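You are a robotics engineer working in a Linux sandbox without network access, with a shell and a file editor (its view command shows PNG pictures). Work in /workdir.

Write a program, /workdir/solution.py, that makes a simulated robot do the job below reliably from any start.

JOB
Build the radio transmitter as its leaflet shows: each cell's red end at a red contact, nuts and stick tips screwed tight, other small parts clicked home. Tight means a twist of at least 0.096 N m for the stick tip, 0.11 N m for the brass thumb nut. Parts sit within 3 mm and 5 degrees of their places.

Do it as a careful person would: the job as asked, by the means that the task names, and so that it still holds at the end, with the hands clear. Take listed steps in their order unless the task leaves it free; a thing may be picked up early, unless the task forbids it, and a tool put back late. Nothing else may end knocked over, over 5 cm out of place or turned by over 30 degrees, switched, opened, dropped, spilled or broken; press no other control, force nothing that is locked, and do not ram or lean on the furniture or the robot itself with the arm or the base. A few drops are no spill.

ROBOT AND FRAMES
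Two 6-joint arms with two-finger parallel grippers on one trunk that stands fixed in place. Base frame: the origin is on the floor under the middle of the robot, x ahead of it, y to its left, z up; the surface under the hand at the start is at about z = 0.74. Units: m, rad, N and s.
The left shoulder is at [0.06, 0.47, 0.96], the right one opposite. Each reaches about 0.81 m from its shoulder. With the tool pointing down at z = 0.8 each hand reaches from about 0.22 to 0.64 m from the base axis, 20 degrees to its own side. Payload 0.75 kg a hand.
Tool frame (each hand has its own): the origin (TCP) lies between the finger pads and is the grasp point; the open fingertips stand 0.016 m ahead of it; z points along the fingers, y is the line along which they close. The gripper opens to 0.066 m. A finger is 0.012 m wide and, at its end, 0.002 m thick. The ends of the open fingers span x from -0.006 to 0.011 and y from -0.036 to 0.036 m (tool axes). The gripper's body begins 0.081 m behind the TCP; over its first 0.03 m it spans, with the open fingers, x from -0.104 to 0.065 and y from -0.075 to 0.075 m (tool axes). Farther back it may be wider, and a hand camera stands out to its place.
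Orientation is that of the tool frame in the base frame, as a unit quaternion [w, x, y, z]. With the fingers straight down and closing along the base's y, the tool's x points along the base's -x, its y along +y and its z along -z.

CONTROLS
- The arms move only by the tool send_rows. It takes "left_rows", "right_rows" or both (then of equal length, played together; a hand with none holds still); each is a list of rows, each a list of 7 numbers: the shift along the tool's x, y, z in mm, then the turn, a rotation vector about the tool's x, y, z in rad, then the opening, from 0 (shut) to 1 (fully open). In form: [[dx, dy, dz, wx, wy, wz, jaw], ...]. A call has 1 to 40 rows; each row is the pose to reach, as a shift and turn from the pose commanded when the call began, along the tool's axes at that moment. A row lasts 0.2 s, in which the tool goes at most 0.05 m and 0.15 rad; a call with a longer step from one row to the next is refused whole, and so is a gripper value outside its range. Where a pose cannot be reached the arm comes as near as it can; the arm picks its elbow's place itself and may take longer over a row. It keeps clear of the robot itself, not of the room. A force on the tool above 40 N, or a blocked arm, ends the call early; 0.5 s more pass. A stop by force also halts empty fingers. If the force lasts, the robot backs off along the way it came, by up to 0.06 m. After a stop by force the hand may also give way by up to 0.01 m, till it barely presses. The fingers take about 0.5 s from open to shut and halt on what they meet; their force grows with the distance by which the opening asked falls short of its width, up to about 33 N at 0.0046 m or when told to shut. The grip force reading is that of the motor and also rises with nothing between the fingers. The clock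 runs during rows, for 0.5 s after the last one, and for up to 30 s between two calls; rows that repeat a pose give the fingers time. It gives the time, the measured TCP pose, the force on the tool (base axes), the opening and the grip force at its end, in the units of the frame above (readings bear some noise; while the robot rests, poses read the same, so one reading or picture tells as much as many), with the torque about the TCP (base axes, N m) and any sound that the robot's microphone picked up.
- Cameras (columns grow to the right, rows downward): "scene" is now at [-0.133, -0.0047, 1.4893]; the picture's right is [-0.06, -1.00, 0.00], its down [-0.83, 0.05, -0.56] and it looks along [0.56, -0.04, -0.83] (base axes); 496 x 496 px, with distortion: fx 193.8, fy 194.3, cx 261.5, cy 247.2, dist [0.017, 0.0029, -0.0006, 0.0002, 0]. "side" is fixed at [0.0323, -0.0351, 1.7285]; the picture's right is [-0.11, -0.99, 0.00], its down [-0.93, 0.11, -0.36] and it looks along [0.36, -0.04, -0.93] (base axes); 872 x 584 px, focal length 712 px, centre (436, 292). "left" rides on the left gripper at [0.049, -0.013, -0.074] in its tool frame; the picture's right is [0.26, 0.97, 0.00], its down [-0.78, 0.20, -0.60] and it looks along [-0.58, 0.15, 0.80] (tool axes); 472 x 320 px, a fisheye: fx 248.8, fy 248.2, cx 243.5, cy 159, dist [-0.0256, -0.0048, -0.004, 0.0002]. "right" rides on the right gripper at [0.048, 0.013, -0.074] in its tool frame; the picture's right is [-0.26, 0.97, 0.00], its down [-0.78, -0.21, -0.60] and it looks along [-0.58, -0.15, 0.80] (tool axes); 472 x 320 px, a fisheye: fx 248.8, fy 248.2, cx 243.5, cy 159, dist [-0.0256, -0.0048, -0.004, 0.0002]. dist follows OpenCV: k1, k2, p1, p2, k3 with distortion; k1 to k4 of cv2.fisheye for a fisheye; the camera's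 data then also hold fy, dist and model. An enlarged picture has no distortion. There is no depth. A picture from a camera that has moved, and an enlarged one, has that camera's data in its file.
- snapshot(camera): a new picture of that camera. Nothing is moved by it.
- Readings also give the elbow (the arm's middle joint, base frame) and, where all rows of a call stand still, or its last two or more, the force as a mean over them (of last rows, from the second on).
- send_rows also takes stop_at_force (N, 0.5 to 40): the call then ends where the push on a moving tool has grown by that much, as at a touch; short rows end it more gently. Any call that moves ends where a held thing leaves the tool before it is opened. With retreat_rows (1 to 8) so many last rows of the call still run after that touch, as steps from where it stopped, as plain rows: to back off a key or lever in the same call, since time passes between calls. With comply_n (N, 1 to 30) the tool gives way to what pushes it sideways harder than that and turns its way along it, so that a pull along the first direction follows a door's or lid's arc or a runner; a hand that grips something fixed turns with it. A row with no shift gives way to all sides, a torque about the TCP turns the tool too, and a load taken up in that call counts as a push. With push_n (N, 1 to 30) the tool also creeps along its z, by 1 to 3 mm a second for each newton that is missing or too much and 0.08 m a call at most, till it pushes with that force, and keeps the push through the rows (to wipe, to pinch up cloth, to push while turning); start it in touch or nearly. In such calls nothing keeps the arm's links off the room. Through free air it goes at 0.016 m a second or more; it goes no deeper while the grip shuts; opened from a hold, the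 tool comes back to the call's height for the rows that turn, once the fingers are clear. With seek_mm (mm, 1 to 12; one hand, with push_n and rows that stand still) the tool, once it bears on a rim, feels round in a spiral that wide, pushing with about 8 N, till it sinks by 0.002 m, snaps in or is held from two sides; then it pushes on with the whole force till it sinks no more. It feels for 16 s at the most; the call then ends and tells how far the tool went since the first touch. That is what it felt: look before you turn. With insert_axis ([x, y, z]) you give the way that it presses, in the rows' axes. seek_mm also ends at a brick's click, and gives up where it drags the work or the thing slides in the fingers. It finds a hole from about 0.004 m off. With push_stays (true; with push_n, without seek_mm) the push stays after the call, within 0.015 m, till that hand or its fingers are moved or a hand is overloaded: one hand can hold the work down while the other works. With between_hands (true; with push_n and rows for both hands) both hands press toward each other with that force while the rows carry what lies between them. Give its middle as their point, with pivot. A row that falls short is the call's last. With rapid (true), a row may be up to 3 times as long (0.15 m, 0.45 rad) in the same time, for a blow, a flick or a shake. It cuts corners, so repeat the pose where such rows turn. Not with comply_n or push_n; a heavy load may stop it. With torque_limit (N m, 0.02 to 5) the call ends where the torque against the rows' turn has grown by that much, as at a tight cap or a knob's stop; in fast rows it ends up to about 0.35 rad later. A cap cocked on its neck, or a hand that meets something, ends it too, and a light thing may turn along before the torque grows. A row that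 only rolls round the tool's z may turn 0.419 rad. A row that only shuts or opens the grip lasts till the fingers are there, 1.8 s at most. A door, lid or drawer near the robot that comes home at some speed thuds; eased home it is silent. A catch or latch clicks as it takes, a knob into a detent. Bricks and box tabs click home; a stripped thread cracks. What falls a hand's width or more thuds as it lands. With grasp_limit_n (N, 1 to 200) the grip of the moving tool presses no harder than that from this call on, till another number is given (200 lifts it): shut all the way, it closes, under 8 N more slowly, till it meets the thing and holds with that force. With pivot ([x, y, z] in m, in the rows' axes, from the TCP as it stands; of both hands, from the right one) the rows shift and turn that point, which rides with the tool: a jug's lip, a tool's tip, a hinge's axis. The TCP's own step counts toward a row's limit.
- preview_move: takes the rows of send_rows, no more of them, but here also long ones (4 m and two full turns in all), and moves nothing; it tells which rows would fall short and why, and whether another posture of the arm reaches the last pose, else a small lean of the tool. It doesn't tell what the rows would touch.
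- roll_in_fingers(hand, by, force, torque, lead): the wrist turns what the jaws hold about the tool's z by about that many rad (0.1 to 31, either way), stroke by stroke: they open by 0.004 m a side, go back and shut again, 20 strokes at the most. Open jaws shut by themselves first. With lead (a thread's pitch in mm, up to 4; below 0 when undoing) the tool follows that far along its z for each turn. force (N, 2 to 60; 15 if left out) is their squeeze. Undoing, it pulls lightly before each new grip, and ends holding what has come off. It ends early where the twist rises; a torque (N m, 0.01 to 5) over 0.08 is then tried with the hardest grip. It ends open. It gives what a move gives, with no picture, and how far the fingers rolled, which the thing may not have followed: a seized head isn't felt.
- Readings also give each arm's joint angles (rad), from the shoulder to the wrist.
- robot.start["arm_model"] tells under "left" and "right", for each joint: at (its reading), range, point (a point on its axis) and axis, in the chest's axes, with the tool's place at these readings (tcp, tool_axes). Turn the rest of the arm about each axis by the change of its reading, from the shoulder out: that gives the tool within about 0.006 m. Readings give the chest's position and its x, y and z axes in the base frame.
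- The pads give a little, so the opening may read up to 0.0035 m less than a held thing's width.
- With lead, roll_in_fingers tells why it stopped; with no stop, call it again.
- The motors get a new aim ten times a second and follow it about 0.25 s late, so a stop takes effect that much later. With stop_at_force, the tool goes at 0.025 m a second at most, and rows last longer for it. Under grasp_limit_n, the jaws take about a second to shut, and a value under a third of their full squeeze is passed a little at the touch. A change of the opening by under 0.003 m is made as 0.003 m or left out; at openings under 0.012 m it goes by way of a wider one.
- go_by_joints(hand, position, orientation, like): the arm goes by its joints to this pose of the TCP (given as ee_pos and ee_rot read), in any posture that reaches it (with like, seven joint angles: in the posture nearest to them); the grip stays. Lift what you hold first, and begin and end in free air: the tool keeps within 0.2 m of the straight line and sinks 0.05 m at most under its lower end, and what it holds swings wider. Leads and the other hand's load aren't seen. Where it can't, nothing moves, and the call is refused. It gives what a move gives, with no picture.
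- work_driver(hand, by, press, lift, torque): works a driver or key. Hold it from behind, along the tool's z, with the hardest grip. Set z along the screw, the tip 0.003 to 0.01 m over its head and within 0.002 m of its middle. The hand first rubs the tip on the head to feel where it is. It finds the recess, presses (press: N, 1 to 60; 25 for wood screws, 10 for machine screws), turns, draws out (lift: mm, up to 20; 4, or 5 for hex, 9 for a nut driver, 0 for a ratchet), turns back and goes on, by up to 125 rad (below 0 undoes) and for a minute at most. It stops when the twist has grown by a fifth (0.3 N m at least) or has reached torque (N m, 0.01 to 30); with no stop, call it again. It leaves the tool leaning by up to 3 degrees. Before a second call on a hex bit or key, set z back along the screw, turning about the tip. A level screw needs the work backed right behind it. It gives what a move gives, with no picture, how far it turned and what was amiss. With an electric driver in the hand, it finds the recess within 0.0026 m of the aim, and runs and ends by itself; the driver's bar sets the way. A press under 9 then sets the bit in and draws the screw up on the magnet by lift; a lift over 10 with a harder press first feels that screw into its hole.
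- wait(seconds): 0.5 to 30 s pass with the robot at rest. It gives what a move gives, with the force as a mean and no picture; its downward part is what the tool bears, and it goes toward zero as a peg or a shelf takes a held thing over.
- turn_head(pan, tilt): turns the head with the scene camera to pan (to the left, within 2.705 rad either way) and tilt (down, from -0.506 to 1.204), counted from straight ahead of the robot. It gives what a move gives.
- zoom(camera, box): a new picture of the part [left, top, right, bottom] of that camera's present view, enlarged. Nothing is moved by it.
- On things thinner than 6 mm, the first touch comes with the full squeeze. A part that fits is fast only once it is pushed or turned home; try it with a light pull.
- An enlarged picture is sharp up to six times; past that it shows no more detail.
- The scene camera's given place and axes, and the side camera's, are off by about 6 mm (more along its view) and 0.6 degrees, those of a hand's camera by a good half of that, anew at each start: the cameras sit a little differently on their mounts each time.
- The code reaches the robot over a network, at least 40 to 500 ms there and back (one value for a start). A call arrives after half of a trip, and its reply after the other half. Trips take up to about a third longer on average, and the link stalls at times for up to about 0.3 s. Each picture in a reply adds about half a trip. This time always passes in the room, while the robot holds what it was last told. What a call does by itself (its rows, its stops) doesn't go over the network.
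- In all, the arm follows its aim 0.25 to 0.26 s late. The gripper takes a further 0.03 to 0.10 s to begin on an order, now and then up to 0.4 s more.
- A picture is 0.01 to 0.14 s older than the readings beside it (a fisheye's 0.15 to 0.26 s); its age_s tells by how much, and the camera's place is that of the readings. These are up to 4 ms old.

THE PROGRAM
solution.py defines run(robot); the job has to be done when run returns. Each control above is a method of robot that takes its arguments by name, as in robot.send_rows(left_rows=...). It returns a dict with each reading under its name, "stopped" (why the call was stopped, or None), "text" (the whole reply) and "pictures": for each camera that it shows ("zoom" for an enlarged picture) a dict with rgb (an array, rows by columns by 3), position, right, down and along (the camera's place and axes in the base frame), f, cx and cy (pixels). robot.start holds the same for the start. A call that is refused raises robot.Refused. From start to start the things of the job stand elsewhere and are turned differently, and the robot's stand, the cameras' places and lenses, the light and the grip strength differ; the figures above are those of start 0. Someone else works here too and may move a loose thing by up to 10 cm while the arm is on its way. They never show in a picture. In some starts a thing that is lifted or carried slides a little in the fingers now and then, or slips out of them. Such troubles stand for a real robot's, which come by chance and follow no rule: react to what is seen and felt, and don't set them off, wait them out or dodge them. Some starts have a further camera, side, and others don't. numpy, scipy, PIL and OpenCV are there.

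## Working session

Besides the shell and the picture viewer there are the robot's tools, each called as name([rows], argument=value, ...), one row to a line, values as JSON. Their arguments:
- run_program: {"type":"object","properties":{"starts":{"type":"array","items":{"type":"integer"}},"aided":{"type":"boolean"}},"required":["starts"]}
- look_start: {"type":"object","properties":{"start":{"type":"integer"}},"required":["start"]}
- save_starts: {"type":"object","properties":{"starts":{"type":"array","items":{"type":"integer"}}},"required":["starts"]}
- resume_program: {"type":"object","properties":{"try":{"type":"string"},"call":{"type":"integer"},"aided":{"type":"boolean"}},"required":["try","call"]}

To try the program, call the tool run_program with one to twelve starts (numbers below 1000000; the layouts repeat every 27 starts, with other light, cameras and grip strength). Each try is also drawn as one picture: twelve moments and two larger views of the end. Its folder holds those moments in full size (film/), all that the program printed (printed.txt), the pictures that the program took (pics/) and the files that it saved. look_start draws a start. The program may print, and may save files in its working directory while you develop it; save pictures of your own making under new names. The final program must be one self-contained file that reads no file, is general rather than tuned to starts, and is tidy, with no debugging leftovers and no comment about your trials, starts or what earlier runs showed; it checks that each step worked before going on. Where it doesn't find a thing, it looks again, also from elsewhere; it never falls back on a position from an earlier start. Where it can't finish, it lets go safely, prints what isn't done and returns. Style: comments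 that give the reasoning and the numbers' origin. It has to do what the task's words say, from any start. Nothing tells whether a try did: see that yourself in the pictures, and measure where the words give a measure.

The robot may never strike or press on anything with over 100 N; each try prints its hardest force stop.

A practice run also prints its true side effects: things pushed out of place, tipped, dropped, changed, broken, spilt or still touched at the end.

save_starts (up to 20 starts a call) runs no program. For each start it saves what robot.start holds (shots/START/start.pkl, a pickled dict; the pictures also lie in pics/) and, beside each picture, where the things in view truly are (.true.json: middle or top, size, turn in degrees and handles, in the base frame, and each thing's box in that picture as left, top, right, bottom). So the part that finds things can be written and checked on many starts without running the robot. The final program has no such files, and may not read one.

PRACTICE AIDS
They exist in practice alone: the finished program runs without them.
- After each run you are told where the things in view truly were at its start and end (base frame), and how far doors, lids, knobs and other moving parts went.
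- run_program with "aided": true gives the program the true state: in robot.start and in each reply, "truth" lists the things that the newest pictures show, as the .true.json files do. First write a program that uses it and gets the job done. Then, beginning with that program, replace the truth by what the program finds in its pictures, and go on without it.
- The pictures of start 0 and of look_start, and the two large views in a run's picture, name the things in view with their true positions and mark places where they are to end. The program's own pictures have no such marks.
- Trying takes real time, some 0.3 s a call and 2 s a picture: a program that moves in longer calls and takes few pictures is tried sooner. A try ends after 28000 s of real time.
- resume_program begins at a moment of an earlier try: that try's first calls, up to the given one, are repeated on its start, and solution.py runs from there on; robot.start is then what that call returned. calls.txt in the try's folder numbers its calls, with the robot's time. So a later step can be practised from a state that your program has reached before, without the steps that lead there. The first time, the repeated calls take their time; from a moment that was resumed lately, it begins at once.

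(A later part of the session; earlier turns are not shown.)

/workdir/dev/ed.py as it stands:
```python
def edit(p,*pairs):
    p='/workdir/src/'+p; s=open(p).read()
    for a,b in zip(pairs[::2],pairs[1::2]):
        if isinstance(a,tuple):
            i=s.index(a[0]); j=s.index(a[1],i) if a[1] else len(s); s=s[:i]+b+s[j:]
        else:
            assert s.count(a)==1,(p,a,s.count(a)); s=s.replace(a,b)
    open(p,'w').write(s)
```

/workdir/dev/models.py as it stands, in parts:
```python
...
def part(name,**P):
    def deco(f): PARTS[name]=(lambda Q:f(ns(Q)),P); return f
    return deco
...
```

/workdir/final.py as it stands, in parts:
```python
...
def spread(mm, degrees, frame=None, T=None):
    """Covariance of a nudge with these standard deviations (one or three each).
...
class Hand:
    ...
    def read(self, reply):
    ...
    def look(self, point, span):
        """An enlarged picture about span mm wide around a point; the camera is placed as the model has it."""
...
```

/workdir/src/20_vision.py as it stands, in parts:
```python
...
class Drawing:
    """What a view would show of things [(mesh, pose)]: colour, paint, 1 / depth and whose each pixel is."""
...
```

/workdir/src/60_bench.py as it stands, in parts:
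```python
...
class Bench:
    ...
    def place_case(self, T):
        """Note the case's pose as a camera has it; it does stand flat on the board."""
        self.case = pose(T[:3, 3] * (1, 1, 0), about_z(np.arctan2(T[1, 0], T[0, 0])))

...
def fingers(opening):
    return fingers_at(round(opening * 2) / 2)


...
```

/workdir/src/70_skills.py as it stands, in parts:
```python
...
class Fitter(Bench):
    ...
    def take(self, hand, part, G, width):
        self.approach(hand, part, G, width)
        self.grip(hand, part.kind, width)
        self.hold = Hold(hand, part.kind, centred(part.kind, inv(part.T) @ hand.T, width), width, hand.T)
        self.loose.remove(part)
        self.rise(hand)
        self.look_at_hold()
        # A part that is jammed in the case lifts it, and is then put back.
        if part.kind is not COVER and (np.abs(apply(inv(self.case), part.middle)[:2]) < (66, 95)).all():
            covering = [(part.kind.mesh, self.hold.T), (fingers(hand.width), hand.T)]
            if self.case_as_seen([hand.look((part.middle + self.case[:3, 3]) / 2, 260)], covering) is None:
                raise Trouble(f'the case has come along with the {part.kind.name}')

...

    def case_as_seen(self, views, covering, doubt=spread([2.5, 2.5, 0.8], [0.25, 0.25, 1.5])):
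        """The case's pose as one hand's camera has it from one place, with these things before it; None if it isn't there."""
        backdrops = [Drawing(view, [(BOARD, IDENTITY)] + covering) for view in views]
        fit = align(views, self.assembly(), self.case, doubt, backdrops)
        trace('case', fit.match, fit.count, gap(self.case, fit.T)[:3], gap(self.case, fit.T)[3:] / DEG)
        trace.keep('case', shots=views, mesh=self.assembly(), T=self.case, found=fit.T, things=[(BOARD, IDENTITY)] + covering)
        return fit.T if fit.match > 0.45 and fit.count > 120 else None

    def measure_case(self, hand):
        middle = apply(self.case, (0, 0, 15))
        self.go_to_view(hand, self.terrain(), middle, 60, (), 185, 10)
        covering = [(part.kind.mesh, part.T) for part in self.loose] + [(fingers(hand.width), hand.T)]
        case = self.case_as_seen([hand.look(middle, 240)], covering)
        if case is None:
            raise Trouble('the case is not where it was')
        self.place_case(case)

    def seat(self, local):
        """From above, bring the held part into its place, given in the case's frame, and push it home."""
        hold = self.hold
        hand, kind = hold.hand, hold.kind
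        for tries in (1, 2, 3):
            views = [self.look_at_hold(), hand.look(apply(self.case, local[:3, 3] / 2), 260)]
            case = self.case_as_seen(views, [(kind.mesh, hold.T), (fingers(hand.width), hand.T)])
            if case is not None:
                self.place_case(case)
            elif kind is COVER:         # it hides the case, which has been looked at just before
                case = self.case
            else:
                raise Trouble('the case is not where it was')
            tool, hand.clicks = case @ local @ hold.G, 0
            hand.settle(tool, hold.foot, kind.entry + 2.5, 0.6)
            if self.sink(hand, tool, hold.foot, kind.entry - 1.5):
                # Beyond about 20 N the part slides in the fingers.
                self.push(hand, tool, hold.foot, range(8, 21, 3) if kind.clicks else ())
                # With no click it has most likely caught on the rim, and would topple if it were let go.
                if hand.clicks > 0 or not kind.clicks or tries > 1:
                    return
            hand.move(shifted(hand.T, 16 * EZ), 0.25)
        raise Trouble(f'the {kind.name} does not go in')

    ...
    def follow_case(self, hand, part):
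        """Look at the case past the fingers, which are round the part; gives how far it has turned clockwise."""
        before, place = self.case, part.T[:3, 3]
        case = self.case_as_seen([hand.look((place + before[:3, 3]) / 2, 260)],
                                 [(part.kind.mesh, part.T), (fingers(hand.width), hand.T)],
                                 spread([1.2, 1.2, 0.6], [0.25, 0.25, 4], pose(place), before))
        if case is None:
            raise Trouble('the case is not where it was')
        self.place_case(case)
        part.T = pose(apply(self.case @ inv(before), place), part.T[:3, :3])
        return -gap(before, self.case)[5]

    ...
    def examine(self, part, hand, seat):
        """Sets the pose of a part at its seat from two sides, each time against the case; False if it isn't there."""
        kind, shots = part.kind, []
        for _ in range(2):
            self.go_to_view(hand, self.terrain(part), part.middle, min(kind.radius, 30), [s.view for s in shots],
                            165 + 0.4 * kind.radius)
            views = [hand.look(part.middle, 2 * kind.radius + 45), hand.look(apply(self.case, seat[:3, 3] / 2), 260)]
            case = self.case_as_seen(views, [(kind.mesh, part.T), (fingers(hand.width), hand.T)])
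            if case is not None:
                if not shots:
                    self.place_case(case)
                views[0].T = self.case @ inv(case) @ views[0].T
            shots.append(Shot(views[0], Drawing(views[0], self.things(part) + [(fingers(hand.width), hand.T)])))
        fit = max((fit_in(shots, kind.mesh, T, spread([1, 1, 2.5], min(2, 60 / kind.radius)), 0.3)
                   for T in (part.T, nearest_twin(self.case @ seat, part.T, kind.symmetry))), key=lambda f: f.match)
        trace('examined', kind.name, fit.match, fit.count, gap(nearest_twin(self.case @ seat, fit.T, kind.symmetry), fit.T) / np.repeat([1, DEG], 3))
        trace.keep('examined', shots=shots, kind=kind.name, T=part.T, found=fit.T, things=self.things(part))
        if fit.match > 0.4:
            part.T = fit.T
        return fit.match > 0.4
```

```bash
cd /workdir && cat src/40_hand.py
```

```text
# ----------------------------------------------------------------------------------------------
# One arm with its gripper and camera. All poses here are true poses in the bench frame.
# ----------------------------------------------------------------------------------------------

# The hand cameras' nominal places in the tool frame, from the robot's description.
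MOUNTS = {side: pose([48.64, s * 12.88, -74.1],
                     np.c_[[-s * 0.2561, 0.9666, 0], [-0.7756, -s * 0.2056, -0.5967], [-0.5769, -s * 0.1527, 0.8024]])
          for side, s in (('left', -1), ('right', 1))}
JAW_OPEN = 66.0
PAD = np.array([3.5, 0, 9])                         # middle of the fingers' ends, in the tool frame
STIFFNESS = np.array([65, 270, 230, 45, 130, 9.0])    # N m / rad, measured with the hand held fast


class Trouble(Exception):
    """Something did not go as it should; the step is begun again with a fresh look."""


def orthonormal(R):
    u, _, v = np.linalg.svd(R)
    return u @ v


def camera_pose(picture):
    return pose(1000 * np.array(picture['position']),
                orthonormal(np.c_[picture['right'], picture['down'], picture['along']]))


def view_of(picture, T):
    # The pictures count pixels from the corner of the first one, numpy from its middle.
    return View(picture['rgb'], picture['f'], picture['cx'] - 0.5, picture['cy'] - 0.5, T)


def weight_torques(q):
    """Rough torque (N m) of the arm's own weight on each joint; only its trend with posture matters."""
    T, points, axes = linkage(q)
    masses = ((1.2, points[2] / 2, 1), (1.0, (points[2] + points[4]) / 2, 2), (0.5, points[4], 3),
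              (0.9, T[:3, 3] - 110 * T[:3, 2], 5))
    moments = np.array([sum(m * (c - points[j]) for m, c, last in masses if last >= j) for j in range(6)])
    return -9.81e-3 * (moments[:, 1] * axes[:, 0] - moments[:, 0] * axes[:, 1])


def sag_and_friction(q):
    """How far weight pulls each joint past its aim, and how far friction can hold it back (rad).

    The shares are fitted to free moves; the shoulder's friction grows with its load.
    """
    give = weight_torques(q) / STIFFNESS
    return (give * [0, 0.48, 0.27, 0.4, 0.7, 0],
            np.array([0.0028, 0.001 + 0.3 * abs(give[1]), 0.007, 0.0025, 0.0035, 0.0025]))


def lag(q, way):
    """Where the joints rest, counted from their aim, after moving in these directions."""
    sag, friction = sag_and_friction(q)
    return sag - way * friction


class Calibration:
    """Where an arm and its camera truly are for given joint readings, learnt from its own pictures.

    The unknowns x: an offset for each joint (0-5), how far shoulder, elbow and wrist bend under the
    arm's weight (6-8), a nudge of the shoulder (9-14) and one of the camera on its mount (15-20).
    """

    def __init__(self, side, shoulder):
        self.shoulder, self.nominal_mount = shoulder, MOUNTS[side]
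        self.doubt = np.r_[np.array([2, 1.5, 1.5, 3, 3, 3]) * DEG, np.array([0.1, 0.2, 0.3]) * DEG,
                           [12, 12, 4], np.array([0.1, 0.1, 0.7]) * DEG, [4, 4, 4], np.full(3, 0.4 * DEG)]
        self.x, self.cov = np.zeros(21), np.diag(self.doubt ** 2)
        self.sightings = []

    @property
    def base(self):
        return nudged(self.shoulder, self.x[9:15])

    @property
    def mount(self):
        return nudged(self.nominal_mount, self.x[15:21])

    def bends(self, q):
        """The joints' true angles minus their readings, per unit of x[:9]."""
        return np.c_[np.eye(6), np.diag(weight_torques(q))[:, [1, 2, 4]]]

    def tool(self, q):
        return self.base @ forward(q + self.bends(q) @ self.x[:9])

    def joints(self, T):
        """The readings at which the tool is truly at T."""
        q = inverse(inv(self.base) @ T)
        return q - self.bends(q) @ self.x[:9]

    def camera(self, q, bends):
        """The camera's pose and its nudge per unit of each unknown."""
        base = self.base
        T, points, axes = linkage(q + bends @ self.x[:9])
        T, points, axes = base @ T, apply(base, points), axes @ base[:3, :3].T
        eye = T @ self.mount
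        rate = np.zeros((6, 21))
        rate[:, :9] = np.vstack([np.cross(axes, eye[:3, 3] - points).T, axes.T]) @ bends
        rate[:, 9:15] = np.eye(6)
        rate[:3, 12:15] = -skew(eye[:3, 3] - base[:3, 3])
        rate[:, 15:] = np.kron(np.eye(2), T[:3, :3])
        return eye, rate

    def camera_doubt(self, q):
        rate = self.camera(q, self.bends(q))[1]
        return rate @ self.cov @ rate.T + spread(0.6, 0.15)

    def learn(self, q, eye, cov):
        """Take in a measured camera pose."""
        # The readings themselves scatter by about 0.35 mm and 0.06 degrees.
        self.sightings.append((q, self.bends(q), eye, np.linalg.inv(cov + spread(0.35, 0.06))))
        for _ in range(4):
            information = np.diag(self.doubt ** -2.0)
            pull = -information @ self.x
            for joints, bends, seen, weight in self.sightings:
                expected, rate = self.camera(joints, bends)
                miss = gap(expected, seen)
                weight = weight / (1 + miss @ weight @ miss / 30)
                information += rate.T @ weight @ rate
                pull += rate.T @ weight @ miss
            self.cov = np.linalg.inv(information)
            self.x = self.x + self.cov @ pull


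class Hand:
    def __init__(self, robot, side):
        self.robot, self.side = robot, side
        self.lens = robot.start['pictures'][side]
        self.model = Calibration(side, pose(SHOULDERS[side]))
        self.clicks = 0                     # catches heard to take, less those heard to pop out, since this was cleared
        self.read(robot.start)
        self.aim = self.q.copy()            # the joint angles last commanded, as far as known
        self.astray = True                  # whether the aim is only guessed, as after a stop
        self.opening = self.width
        self.way = np.zeros(6)              # each joint's last direction, 0 where it is not known

    # ---- readings ----

    def read(self, reply):
        side = self.side
        coarse = np.delete(reply[side + '_joint angles'], 2) * JOINT_SIGNS[side]
        w, x, y, z = reply[side + '_ee_rot']
        told = pose(1000 * np.array(reply[side + '_ee_pos']) - SHOULDERS[side],
                    Rotation.from_quat([x, y, z, w]).as_matrix())
        # Joint and tool readings are rounded differently; together they are finer than either.
        weight = np.r_[np.full(3, 1 / 0.2), np.full(3, 1 / 0.0008)]
        self.q = coarse + np.linalg.lstsq(np.vstack([jacobian(coarse) * weight[:, None], np.eye(6) / 0.0006]),
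                                          np.r_[gap(forward(coarse), told) * weight, np.zeros(6)], rcond=None)[0]
        self.width = 1000 * reply[side + '_gripper_width']
        self.force = np.array(reply.get(side + '_mean force', reply[side + '_contact_force']))
        self.torque = np.array(reply[side + '_ft_torque'])
        self.clicks += len(re.findall(r'\b(snap|click)', reply['text'])) - len(re.findall(r'\bpop\b', reply['text']))
        trace.heard(reply)

    def call(self, name, **arguments):
        try:
            reply = getattr(self.robot, name)(**arguments)
        except self.robot.Refused as refusal:
            raise Trouble(f'the {self.side} arm refused: {refusal}') from None
        self.read(reply)
        return reply

    @property
    def T(self):
        return self.model.tool(self.q)

    # ---- moving ----

    def play(self, aims, openings=None):
        """Send one row for each of these joint aims."""
        openings = [self.opening] * len(aims) if openings is None else openings
        while aims:
            rows, origin = [], inv(forward(self.aim))
            for q, opening in zip(aims[:40], openings):
                M = origin @ forward(q)
                turn = rotvec(M[:3, :3])
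                if rows and np.linalg.norm(turn) > 2.0:
                    break
                rows.append([float(v) for v in (*M[:3, 3], *turn, np.clip(opening / JAW_OPEN, 0, 1))])
            reply = self.call('send_rows', **{self.side + '_rows': rows})
            self.aim, self.opening = aims[len(rows) - 1], openings[len(rows) - 1]
            aims, openings = aims[len(rows):], openings[len(rows):]
            if reply['stopped'] or 'out of reach' in reply['text']:
                self.aim, self.astray = self.q - lag(self.q, 0), True
                raise Trouble(f'the {self.side} arm was stopped: {reply["stopped"] or "out of reach"}')

    def line(self, T, pace=1.0):
        """Joint angles along the straight line from here to T, 40 mm and 0.12 rad apart at full pace."""
        start = self.T
        g = gap(start, T)
        n = int(max(np.linalg.norm(g[:3]) / 40, np.linalg.norm(g[3:]) / 0.12) / pace) + 1
        return [self.model.joints(nudged(start, g * k / n)) for k in range(1, n + 1)]

    def follow(self, path, load=None, hold=1):
        """Lead the joints along a path, aiming past each point by what sag and friction will take.

        load is a force (N, bench axes) that the fingertips are to exert on top of that.
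        """
        aims, before, last, way = [], self.q, self.q, self.way
        for q in path:
            way, last = np.clip((q - last) / 0.002, -1, 1), q
            aims.append(q - lag(q, way) + (0 if load is None else self.strain(q, load)))
        rows = []
        for aim in aims:
            rows += self.steps_to(aim, rows[-1] if rows else None)
        self.play(rows + rows[-1:] * hold)
        self.way = np.sign(way) * (np.abs(self.q - before) > 0.01)

    def move(self, T, pace=1.0, load=None, hold=1):
        self.follow(self.line(T, pace), load, hold)

    def inch(self, T, point, sink=0.0):
        """One fine step that brings a point of the tool over where it lies at pose T, and sink mm lower.

        Turret and wrist take the sideways error. The shoulder's friction is worth a centimetre, so it
        is never asked to turn back, and the elbow hardly moves the tool outwards when the arm is long.
        """
        here = self.T
        miss = np.r_[0.8 * (apply(T, point) - apply(here, point))[:2], -sink, 0, 0, 0]
        rate = jacobian(self.q)
        rate[:3] -= skew(here[:3, :3] @ point) @ rate[3:]
        weight = np.r_[4, 4, 2, np.full(3, 1 / 0.03)]
        rate, ease = rate * weight[:, None], np.array([0.05, 0.05 if sink else 0.001, 0.004, 0.004, 0.02, 0.004])
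        step = np.linalg.solve(rate.T @ rate + np.diag(ease ** -2), rate.T @ (miss * weight))
        aim = self.aim + step
        # The turret stays put till its aim is about 0.003 rad ahead, on either side.
        if abs(step[0]) < 0.0006:
            aim[0] = self.aim[0]
        elif np.sign(step[0]) * (self.aim[0] - self.q[0]) < 0.002:
            aim[0] = self.q[0] + step[0] + 0.002 * np.sign(step[0])
        self.play(self.steps_to(aim, pace=0.25) + [aim])

    def settle(self, T, point, height, tolerance, up=EZ):
        """Come down till a point of the tool is height mm over its place at T, and within tolerance sideways.

        The way down may slant: up is how it runs for each mm of height.
        """
        self.move(shifted(T, (height + 7) * up), 0.3)
        for step in range(16):
            miss = apply(self.T, point) - apply(T, point) - height * up
            # Every step lets the arm creep down a little, so there is no use in going on for long.
            if miss[2] < 1 and (np.hypot(*miss[:2]) < tolerance or step > 8 or miss[2] < -1) or self.bears:
                break
            sink = min(miss[2] - 0.5, 2.5) if miss[2] >= 1 else 0
            self.inch(shifted(T, (height + miss[2] - sink) * up), point, sink)
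        trace('settled', step, miss, self.force[2])
        return miss

    @property
    def bears(self):
        """Whether the tool rests on something; friction alone shows as up to 2.5 N on the way down."""
        return self.force[2] > 4

    def strain(self, q, force):
        """How far the aim must lie beyond the joints for the pads to exert a force."""
        arm = forward(q)[:3, :3] @ PAD
        return jacobian(q).T @ np.r_[force, np.cross(arm, force)] / 1000 / STIFFNESS

    def relax(self):
        """Aim at where the joints are, so that the hand neither presses nor springs when it lets go."""
        aim = self.q - lag(self.q, 0)
        self.way = np.zeros(6)
        self.play(self.steps_to(aim, pace=0.3) + [aim])

    def steps_to(self, aim, start=None, pace=1.0):
        """Joint aims along the straight line to aim, each within a row's limits (50 mm, 0.15 rad)."""
        start = self.aim if start is None else start
        n = 1
        while True:
            aims = [start + (aim - start) * k / n for k in range(n + 1)]
            poses = [forward(q) for q in aims]
            gaps = np.array([gap(a, b) for a, b in zip(poses, poses[1:])])
            need = max(np.linalg.norm(gaps[:, :3], axis=1).max() / 40, np.linalg.norm(gaps[:, 3:], axis=1).max() / 0.13,
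                       np.abs(aim - start).max() / n / 0.15) / pace
            if need <= 1:
                return aims[1:]
            n = max(n + 1, int(n * need))

    def jump(self, q):
        """Go to a posture by the joints; this also makes the commanded pose known again."""
        goal = forward(q)
        x, y, z, w = Rotation.from_matrix(goal[:3, :3]).as_quat()
        self.call('go_by_joints', hand=self.side, position=[float(v) for v in (goal[:3, 3] + SHOULDERS[self.side]) / 1000],
                  orientation=[float(v) for v in (w, x, y, z)],
                  like=[float(v) for v in np.insert(q * JOINT_SIGNS[self.side], 2, 0)])
        self.aim, self.way, self.astray = q, np.zeros(6), False

    def rest(self, rows=1):
        self.play([self.aim] * rows)

    def set_jaws(self, opening, rows=2):
        self.play([self.aim] * rows, [opening] * rows)

    # ---- looking ----

    def look(self, point, span):
        """An enlarged picture about span mm wide around a point; the camera is placed as the model has it."""
        lens = self.lens
        ray = apply(inv(self.T @ self.model.mount), point)
        off_axis = np.arctan2(np.hypot(*ray[:2]), ray[2])
        radius = off_axis * (1 + sum(k * off_axis ** (2 * i + 2) for i, k in enumerate(lens['dist'])))
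        middle = np.array([lens['cx'], lens['cy']]) + lens['f'] * radius * unit(ray[:2])
        size = np.array(lens['rgb'].shape[1::-1])
        half = np.clip(lens['f'] * np.arctan(span / 2 / np.linalg.norm(ray)), size[0] / 12, size[1] / 2)
        middle = np.clip(middle, half, size - half)
        picture = self.robot.zoom(camera=self.side,
                                  box=[float(v) for v in (*(middle - half), *(middle + half))])['pictures']['zoom']
        # The joints creep a little after a move, which the picture's own reading tells.
        told = shifted(camera_pose(picture), -SHOULDERS[self.side]) @ inv(MOUNTS[self.side])
        weight = np.r_[np.full(3, 1 / 0.3), np.full(3, 1 / 0.0008)]
        self.q = self.q + np.linalg.lstsq(np.vstack([jacobian(self.q) * weight[:, None], np.eye(6) / 0.001]),
                                          np.r_[gap(forward(self.q), told) * weight, np.zeros(6)], rcond=None)[0]
        # More than about 5 px to the mm shows only the knurls and bevels that the shapes leave out.
        return view_of(picture, self.T @ self.model.mount).shrunk(min(5 * np.linalg.norm(ray) / picture['f'], 1))


def place_camera(view, mesh, cov, backdrop=None, seek=True):
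    """Correct the view's camera pose (with covariance cov) by fixed things; gives the fit and the new covariance."""
    # Moving the camera one way is moving the things the other way, about the bench's origin.
    carry = np.eye(6)
    carry[:3, 3:] = skew(view.T[:3, 3])
    fit = align([view], mesh, np.eye(4), carry @ cov @ carry.T, [backdrop], seek=seek)
    back = np.linalg.inv(carry)
    return Fit(inv(fit.T) @ view.T, back @ fit.cov @ back.T, fit.match, fit.count)
```

```bash
cd /workdir && cp -r src old/src_ctx10 && python3 - <<'EOF'
exec(open('dev/ed.py').read())
edit('70_skills.py',
'''            covering = [(part.kind.mesh, self.hold.T), (fingers(hand.width), hand.T)]
            if self.case_as_seen([hand.look((part.middle + self.case[:3, 3]) / 2, 260)], covering) is None:
''',
'''            if self.case_as_seen(hand, [hand.look((part.middle + self.case[:3, 3]) / 2, 260)]) is None:
''',
'''    def case_as_seen(self, views, covering, doubt=spread([2.5, 2.5, 0.8], [0.25, 0.25, 1.5])):
        """The case's pose as one hand's camera has it from one place, with these things before it; None if it isn't there."""
        backdrops = [Drawing(view, [(BOARD, IDENTITY)] + covering) for view in views]
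''',
'''    def case_as_seen(self, hand, views, doubt=spread([2.5, 2.5, 0.8], [0.25, 0.25, 1.5])):
        """The case's pose as this hand's camera has it from where it is; None if it isn't there."""
        covering = [(part.kind.mesh, part.T) for part in self.loose + [self.hold] if part] + [(fingers(hand.width), hand.T)]
        backdrops = [Drawing(view, [(BOARD, IDENTITY)] + covering) for view in views]
''',
'''        covering = [(part.kind.mesh, part.T) for part in self.loose] + [(fingers(hand.width), hand.T)]
        case = self.case_as_seen([hand.look(middle, 240)], covering)
''',
'''        case = self.case_as_seen(hand, [hand.look(middle, 240)])
''',
'''            case = self.case_as_seen(views, [(kind.mesh, hold.T), (fingers(hand.width), hand.T)])
            if case is not None:
                self.place_case(case)
            elif''',
'''            case = self.case_as_seen(hand, views)
            if case is not None:
                self.place_case(case)
            elif''',
'''        case = self.case_as_seen([hand.look((place + before[:3, 3]) / 2, 260)],
                                 [(part.kind.mesh, part.T), (fingers(hand.width), hand.T)],
                                 spread(''',
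'''        case = self.case_as_seen(hand, [hand.look((place + before[:3, 3]) / 2, 260)],
                                 spread(''',
'''            case = self.case_as_seen(views, [(kind.mesh, part.T), (fingers(hand.width), hand.T)])
            if case is not None:
                if not shots''',
'''            case = self.case_as_seen(hand, views)
            if case is not None:
                if not shots''')
EOF
grep -n "case_as_seen" -r src dev | head -20; cat dev/stub.py; cat src/20_vision.py
```

```text
src/70_skills.py:101:            if self.case_as_seen(hand, [hand.look((part.middle + self.case[:3, 3]) / 2, 260)]) is None:
src/70_skills.py:201:    def case_as_seen(self, hand, views, doubt=spread([2.5, 2.5, 0.8], [0.25, 0.25, 1.5])):
src/70_skills.py:213:        case = self.case_as_seen(hand, [hand.look(middle, 240)])
src/70_skills.py:224:            case = self.case_as_seen(hand, views)
src/70_skills.py:313:        case = self.case_as_seen(hand, [hand.look((place + before[:3, 3]) / 2, 260)],
src/70_skills.py:378:            case = self.case_as_seen(hand, views)
exec(open('/workdir/dev/core2.py').read())
@dev(Job)
def run(job):
    job.build()
    any(job.attempt(job.park) for _ in range(3))
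    print([(k.name,job.missing(k)) for k in LEAFLET if job.missing(k)] or 'built', job.trouble)
# ----------------------------------------------------------------------------------------------
# Seeing: draw the shapes as a camera would see them, then move them till their edges lie on the
# picture's edges.
# ----------------------------------------------------------------------------------------------

class View:
    """An undistorted picture and the camera's pose T (x right, y down, z along its sight)."""

    def __init__(self, rgb, f, cx, cy, T):
        self.rgb, self.f, self.centre, self.T = rgb, f, np.array([cx, cy]), T
        self.size = rgb.shape[1::-1]
        self.smooth = cv2.GaussianBlur(rgb.astype(np.float32), (0, 0), 0.7)

    def project(self, points):
        c = apply(inv(self.T), points)
        return self.f * c[..., :2] / np.maximum(c[..., 2:], 1e-3) + self.centre

    def ray(self, pixel):
        return self.T[:3, :3] @ unit(np.r_[(np.asarray(pixel) - self.centre) / self.f, 1])

    def on_level(self, pixel, z):
        d = self.ray(pixel)
        return self.T[:3, 3] + d * (z - self.T[2, 3]) / d[2]

    def inside(self, pixels, margin=0):
        return np.all((pixels >= margin) & (pixels <= np.array(self.size) - 1 - margin), axis=-1)

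    def shrunk(self, share):
        size = np.round(np.array(self.size) * share).astype(int)
        share = size[0] / self.size[0]
        return View(cv2.resize(self.rgb, tuple(size), interpolation=cv2.INTER_AREA), self.f * share,
                    *((self.centre + 0.5) * share - 0.5), self.T)


def tone(rgb):
    """Brightness on a scale where a step is a ratio, so edges of black plastic count as well."""
    return np.log(np.asarray(rgb, np.float32) + 25)


def clip_near(points, near=4.0):
    kept = []
    for a, b in zip(points, np.roll(points, -1, 0)):
        if a[2] >= near:
            kept.append(a)
        if (a[2] >= near) != (b[2] >= near):
            kept.append(a + (b - a) * (near - a[2]) / (b[2] - a[2]))
    return np.array(kept)


class Drawing:
    """What a view would show of things [(mesh, pose)]: colour, paint, 1 / depth and whose each pixel is."""

    def __init__(self, view, things, over=None):
        W, H = view.size
        if over is None:
            self.rgb = np.full((H, W, 3), 193, np.float32)
            self.nearness, self.paint = np.zeros((H, W), np.float32), np.full((H, W), PAINT['table'], np.uint8)
        else:
            self.rgb, self.nearness, self.paint = over.rgb.copy(), over.nearness.copy(), over.paint.copy()
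        self.owner = np.full((H, W), -1, np.int16)
        xs = ((np.arange(W) - view.centre[0]) / view.f).astype(np.float32)
        ys = ((np.arange(H) - view.centre[1]) / view.f).astype(np.float32)
        for number, (mesh, T) in enumerate(things):
            M = inv(view.T) @ T
            normals = mesh.normals @ M[:3, :3].T
            levels = mesh.levels + normals @ M[:3, 3]
            points = apply(M, mesh.points)
            pixels = view.f * points[:, :2] / np.maximum(points[:, 2:], 4.0) + view.centre
            starts = mesh.first[:-1]
            low, high = np.minimum.reduceat(pixels, starts), np.maximum.reduceat(pixels, starts)
            cut = np.minimum.reduceat(points[:, 2], starts) < 4.0
            shown = (levels < -1e-6) & (np.maximum.reduceat(points[:, 2], starts) > 4.0)
            shown &= cut | np.all((high >= 0) & (low < view.size), 1)
            # The room is lit from above: upright faces come out about half as bright as level ones.
            shade = 0.58 + 0.42 * np.clip(mesh.normals @ T[2, :3], -0.3, 1)
            for k in np.flatnonzero(shown):
                corners = pixels[mesh.first[k]:mesh.first[k + 1]]
                if cut[k]:
                    clipped = clip_near(points[mesh.first[k]:mesh.first[k + 1]])
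                    corners = view.f * clipped[:, :2] / clipped[:, 2:] + view.centre
                x0, y0 = np.maximum(corners.min(0), 0).astype(int)
                x1, y1 = np.minimum(corners.max(0) + 2, view.size).astype(int)
                if x1 <= x0 or y1 <= y0:
                    continue
                mask = np.zeros((y1 - y0, x1 - x0), np.uint8)
                cv2.fillConvexPoly(mask, np.round((corners - (x0, y0)) * 16).astype(np.int32), 1, shift=4)
                a, b, c = (normals[k] / levels[k]).astype(np.float32)
                near = np.minimum((a * xs[x0:x1] + c)[None] + (b * ys[y0:y1])[:, None],
                                  1 / max(points[mesh.first[k]:mesh.first[k + 1], 2].min(), 4.0))
                box = np.s_[y0:y1, x0:x1]
                mask = (mask > 0) & (near > self.nearness[box])
                np.copyto(self.nearness[box], near, where=mask)
                self.rgb[box][mask] = mesh.colours[k] * shade[k]
                self.paint[box][mask] = mesh.paints[k]
                self.owner[box][mask] = number


def sample(image, pixels):
    pixels = pixels.astype(np.float32)
    return cv2.remap(image, pixels[..., 0], pixels[..., 1], cv2.INTER_LINEAR, borderMode=cv2.BORDER_REPLICATE)


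class Edges:
    """Points on the visible edges of a mesh, each with the picture's profile across its edge."""

    def __init__(self, view, mesh, T, drawing, reach, most=700):
        eye = apply(inv(T), view.T[:3, 3])
        facing = (mesh.normals @ eye > mesh.levels)[mesh.sides]
        which = np.flatnonzero(np.where(mesh.smooth, facing.sum(1) == 1, facing.any(1)))
        depth = apply(inv(view.T) @ T, mesh.ends[which])[..., 2]
        which = which[depth.min(1) > 8]
        ends = view.project(apply(T, mesh.ends[which]))
        length = np.minimum(np.linalg.norm(ends[:, 1] - ends[:, 0], axis=1), 1500)
        # One point every 4 px along all the edges laid end to end.
        total = np.cumsum(length)
        at = np.arange(2.0, total[-1] if len(total) else 0, 4.0)
        k = np.searchsorted(total, at)
        share = 1 - (total[k] - at) / length[k]
        local = mesh.ends[which[k], 0] * (1 - share[:, None]) + mesh.ends[which[k], 1] * share[:, None]
        world = apply(T, local)
        pixels = view.project(world)
        along = (ends[k, 1] - ends[k, 0]) / np.linalg.norm(ends[k, 1] - ends[k, 0], axis=1)[:, None]
        across = along[:, ::-1] * [1, -1]
        keep = view.inside(pixels, 4)
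        self.count = 0
        if keep.sum() < 3:
            return
        edge, share, local, world, pixels, along, across = (
            v[keep] for v in (which[k], share, local, world, pixels, along, across))
        depth = apply(inv(view.T), world)[:, 2]
        # An edge shows where nothing stands before it and the drawing's colour changes across it.
        both = pixels[:, None] + np.array([-1.6, 1.6])[:, None] * across[:, None]
        column, row = np.round(both).astype(int).transpose(2, 0, 1)
        behind = 1 / np.maximum(drawing.nearness[row, column], 1e-9)
        step = np.diff(tone(drawing.rgb[row, column]), axis=1)[:, 0]
        contrast = np.linalg.norm(step, axis=1)
        slack = 1.0 + 5 * depth / view.f
        keep = (behind.min(1) > depth - 2.5 * slack) & (contrast > 0.12) & (drawing.owner[row, column] >= 0).any(1)
        keep &= behind.max(1) > depth - 0.5 * slack
        keep = np.flatnonzero(keep)
        keep = keep[np.linspace(0, len(keep) - 1, min(len(keep), most)).astype(int)]
        self.count = len(keep)
        if not self.count:
            return
        self.view, self.edge, self.share, self.local = view, edge[keep], share[keep], local[keep]
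        self.pixels, self.across, self.reach = pixels[keep], across[keep], reach
        self.contrast = contrast[keep]
        offsets = np.arange(-reach - 1, reach + 2)[:, None] * self.across[:, None] + self.pixels[:, None]
        profile = sum(sample(view.smooth, offsets + s * along[keep][:, None]) for s in (-1.3, 0, 1.3)) / 3
        slope = (profile[:, 2:] - profile[:, :-2]) / 2
        # Only a step of the expected sense counts; a fair one scores about 1, however strong.
        sense = step[keep] / self.contrast[:, None]
        self.rise = np.einsum('ntc,nc->nt', slope, sense)
        ratio = np.einsum('ntc,nc->nt', slope / (profile[:, 1:-1] + 25), sense)
        # Bright metal mirrors the room, so either side of its edges may be the lighter one.
        paints = drawing.paint[row[keep], column[keep]]
        shiny = np.isin(paints, [PAINT['gold'], PAINT['bore']]).all(1) | (paints == PAINT['chrome']).any(1)
        self.rise[shiny] = np.linalg.norm(slope[shiny], axis=2)
        ratio[shiny] = np.linalg.norm(slope[shiny] / (profile[shiny, 1:-1] + 25), axis=2)
        self.contrast[shiny] = np.minimum(self.contrast[shiny], 0.6)
        self.score = np.tanh(np.maximum(ratio, 0) / (0.03 + 0.09 * self.contrast[:, None]))

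    def offsets(self, T):
        """How far the points have moved across their edges at pose T, and the rate per nudge."""
        view, world = self.view, apply(T, self.local)
        c = apply(inv(view.T), world)
        moved = np.sum((view.project(world) - self.pixels) * self.across, 1)
        rate = np.c_[self.across, -np.sum(self.across * c[:, :2], 1) / c[:, 2]] * (view.f / c[:, 2:])
        rate = rate @ view.T[:3, :3].T
        return moved, np.c_[rate, np.cross(world - T[:3, 3], rate)]

    def nearest_step(self, moved, width):
        """For each point the likeliest step within about width px of where it is, and its score."""
        rise, t = self.rise, np.arange(-self.reach + 1, self.reach)
        peak = (rise[:, 1:-1] >= rise[:, :-2]) & (rise[:, 1:-1] > rise[:, 2:])
        merit = peak * self.score[:, 1:-1] * np.exp(-0.5 * ((t - moved[:, None]) / width) ** 2)
        k, rows = merit.argmax(1), np.arange(self.count)
        a, b, c = rise[rows, k], rise[rows, k + 1], rise[rows, k + 2]
        fine = np.clip(0.5 * (a - c) / np.minimum(a - 2 * b + c, -1e-6), -0.5, 0.5)
        return t[k] + fine, self.score[rows, k + 1] * (merit[rows, k] > 0.01)


def search(edge_sets, T, cov, rng):
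    """The nudge, of those that cov allows, that puts the most edge points on steps in the pictures."""
    rates = np.vstack([e.offsets(T)[1] for e in edge_sets])
    scores = np.vstack([e.score for e in edge_sets])
    some = np.linspace(0, len(rates) - 1, min(len(rates), 260)).astype(int)
    rates, scores, reach = rates[some], scores[some], edge_sets[0].reach
    root = np.linalg.cholesky(cov + 1e-12 * np.eye(6))
    rates = (rates @ root).astype(np.float32)
    rows = np.arange(len(rates)) * (2 * reach + 1)
    # Steps in the search shrink fastest along the directions that move the picture most.
    gains, axes = np.linalg.eigh(rates.T @ rates / len(rates))
    gains = np.sqrt(np.maximum(gains, 1e-9))
    crowd = rng.normal(size=(1500, 6)) * 1.1
    crowd[0] = 0
    for blur in (5.0, 3.5, 2.4, 1.6, 1.1, 0.8):
        if blur > 0.45 * reach:
            continue
        half = int(2.5 * blur) + 1
        bell = np.exp(-0.5 * (np.arange(-half, half + 1) / blur) ** 2)
        padded = np.pad(scores, ((0, 0), (half, half)))
        table = np.max([w * padded[:, i:i + 2 * reach + 1] for i, w in enumerate(bell)], axis=0)
        table[:, [0, -1]] = 0
        for _ in range(2):
            at = np.clip(np.round(crowd.astype(np.float32) @ rates.T).astype(np.int32) + reach, 0, 2 * reach)
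            merit = table.ravel()[at + rows].mean(1) - 0.004 * np.sum(crowd ** 2, 1)
            best = crowd[np.argsort(-merit)[:40]]
            steps = rng.normal(size=(40, 14, 6)) * np.minimum(0.6 * blur / gains, 0.6) @ axes.T
            crowd = np.vstack([best, (best[:, None] + steps).reshape(-1, 6)])
    return root @ crowd[0]


@dataclass
class Fit:
    T: np.ndarray
    cov: np.ndarray
    match: float        # share of the edge points that lie on a step in the picture
    count: int


def align(views, mesh, T, cov, backdrops=None, play=0.0, seek=True):
    """The mesh's pose that fits the views, starting from T with covariance cov.

    backdrops holds, for each view, a Drawing of everything else, which may hide parts of the mesh.
    Each camera may be about play mm off its given place.
    """
    backdrops = backdrops or [None] * len(views)
    start, prior, rng = T, np.linalg.inv(cov + 1e-12 * np.eye(6)), np.random.default_rng(0)
    slips, play = np.zeros((len(views), 3)), max(play, 1e-3)

    def edges(reach):
        found = [Edges(v, mesh, shifted(T, s), Drawing(v, [(mesh, shifted(T, s))], b), reach)
                 for v, b, s in zip(views, backdrops, slips)]
        return {k: e for k, e in enumerate(found) if e.count}

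    sets = edges(7)
    if seek and sets:
        rates = np.vstack([e.offsets(T)[1] for e in sets.values()])
        doubt = np.sqrt(np.percentile(np.sum(rates @ (cov + spread(play, 0)) * rates, 1), 80))
        T = nudged(T, search(list(edges(int(np.clip(3 * doubt, 6, 60))).values()), T, cov, rng))
        if play > 0.1 and len(views) > 1:
            for k, e in edges(int(np.clip(3 * play * np.abs(rates[:, :3]).max(), 6, 30))).items():
                slips[k] = search([e], T, spread(play, 0), rng)[:3]
        sets = edges(7)
    for widths in ((2.5, 1.8, 1.3, 1.0), (1.5, 1.0, 0.8, 0.8)):
        count = sum(e.count for e in sets.values())
        if count < 8:
            return Fit(start, cov, 0.0, 0)
        for width in widths:
            information = np.eye(6 + slips.size) / play ** 2
            information[:6, :6] = prior
            pull, hits = np.r_[prior @ gap(T, start), -slips.ravel() / play ** 2], 0
            for k, e in sets.items():
                moved, rate = e.offsets(shifted(T, slips[k]))
                rate = np.c_[rate, np.kron(np.eye(len(views))[k], rate[:, :3])]
                found, score = e.nearest_step(moved, width)
                weight = score / (1 + ((found - moved) / (0.7 * width)) ** 2) ** 2
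                # Neighbouring points err together (blur, bevels), so each counts as 1.5 px of noise.
                information += rate.T * weight @ rate / 1.5 ** 2
                pull += rate.T @ (weight * (found - moved)) / 1.5 ** 2
                hits += np.sum((score > 0.35) & (np.abs(found - moved) < 1.3))
            after = np.linalg.inv(information)
            step = after @ pull
            T, slips = nudged(T, step[:6]), slips + step[6:].reshape(-1, 3)
        if widths[0] > 2:
            sets = edges(7)
    return Fit(T, after[:6, :6], hits / count, count)


def mosaic(views, middle, size):
    """One view from several that were taken from the same place, looking at a point."""
    eye = views[0].T[:3, 3]
    along = unit(middle - eye)
    right = unit(np.cross(along, EZ))
    whole = View(np.zeros((size[1], size[0], 3), np.uint8), max(v.f for v in views), (size[0] - 1) / 2, (size[1] - 1) / 2,
                 pose(eye, np.c_[right, np.cross(along, right), along]))
    rays = np.dstack([*np.meshgrid(*((np.arange(n) - c) / whole.f for n, c in zip(size, whole.centre))), np.ones(size[::-1])])
    rgb, best = np.zeros(whole.rgb.shape), np.zeros(size[::-1])
    for view in views:
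        pixels = view.project(apply(whole.T, 1000 * rays))
        inset = np.minimum(pixels, np.array(view.size) - 1 - pixels).min(2)
        rgb[inset > best], best = sample(view.rgb, pixels)[inset > best], np.maximum(inset, best)
    rgb[best == 0] = PAINTS['table']
    return View(rgb.astype(np.uint8), whole.f, *whole.centre, whole.T)
```

```bash
cd /workdir && ls runs | tail -20; grep -n '!!' runs/051_start247/trace.txt runs/051_start244/trace.txt runs/050_start233/trace.txt runs/050_start242/trace.txt | cut -c1-220
```

```text
049_start211
049_start221
049_start226
049_start228
050_start218
050_start219
050_start233
050_start236
050_start240
050_start242
050_start251
050_start259
051_start237
051_start244
051_start246
051_start247
051_start249
051_start250
051_start252
051_start273
runs/051_start247/trace.txt:140: 486 !! TROUBLE Trouble the fingers are held up above the radio module @ approach:81 < take:93 < carry:138 < fit_one:210
runs/051_start247/trace.txt:148: 512 !! TROUBLE Trouble the fingers are held up above the radio module @ approach:81 < take:93 < carry:138 < fit_one:210
runs/051_start247/trace.txt:164: 573 !! TROUBLE Trouble the radio module has moved @ approach:78 < take:93 < carry:138 < fit_one:210
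runs/051_start244/trace.txt:809:1942 !! TROUBLE Trouble the right arm was stopped: out of reach @ play:186 < inch:232 < settle:246 < put:138
runs/051_start244/trace.txt:824:1992 !! TROUBLE Trouble the right arm was stopped: out of reach @ play:186 < inch:232 < settle:246 < put:138
runs/050_start233/trace.txt:139: 482 !! TROUBLE Trouble the right arm was stopped: out of reach @ play:186 < follow:207 < travel:82 < approach:69
runs/050_start242/trace.txt:114: 389 !! TROUBLE Trouble the case is not where it was @ seat:226 < carry:152 < fit_one:210 < attempt:16
runs/050_start242/trace.txt:129: 439 !! TROUBLE Trouble the case is not where it was @ seat:226 < carry:152 < fit_one:210 < attempt:16
runs/050_start242/trace.txt:144: 487 !! TROUBLE Trouble the case is not where it was @ seat:226 < carry:152 < fit_one:210 < attempt:16
runs/050_start242/trace.txt:159: 538 !! TROUBLE Trouble the case is not where it was @ seat:226 < carry:152 < fit_one:210 < attempt:16
runs/050_start242/trace.txt:174: 587 !! TROUBLE Trouble the case is not where it was @ seat:226 < carry:152 < fit_one:210 < attempt:16
runs/050_start242/trace.txt:296: 951 !! TROUBLE Trouble the left arm was stopped: stopped in row 5 (left hand): the held thing left the tool; the commanded pose is now the measured one @ play:186 < follow:207 < move:211 
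```

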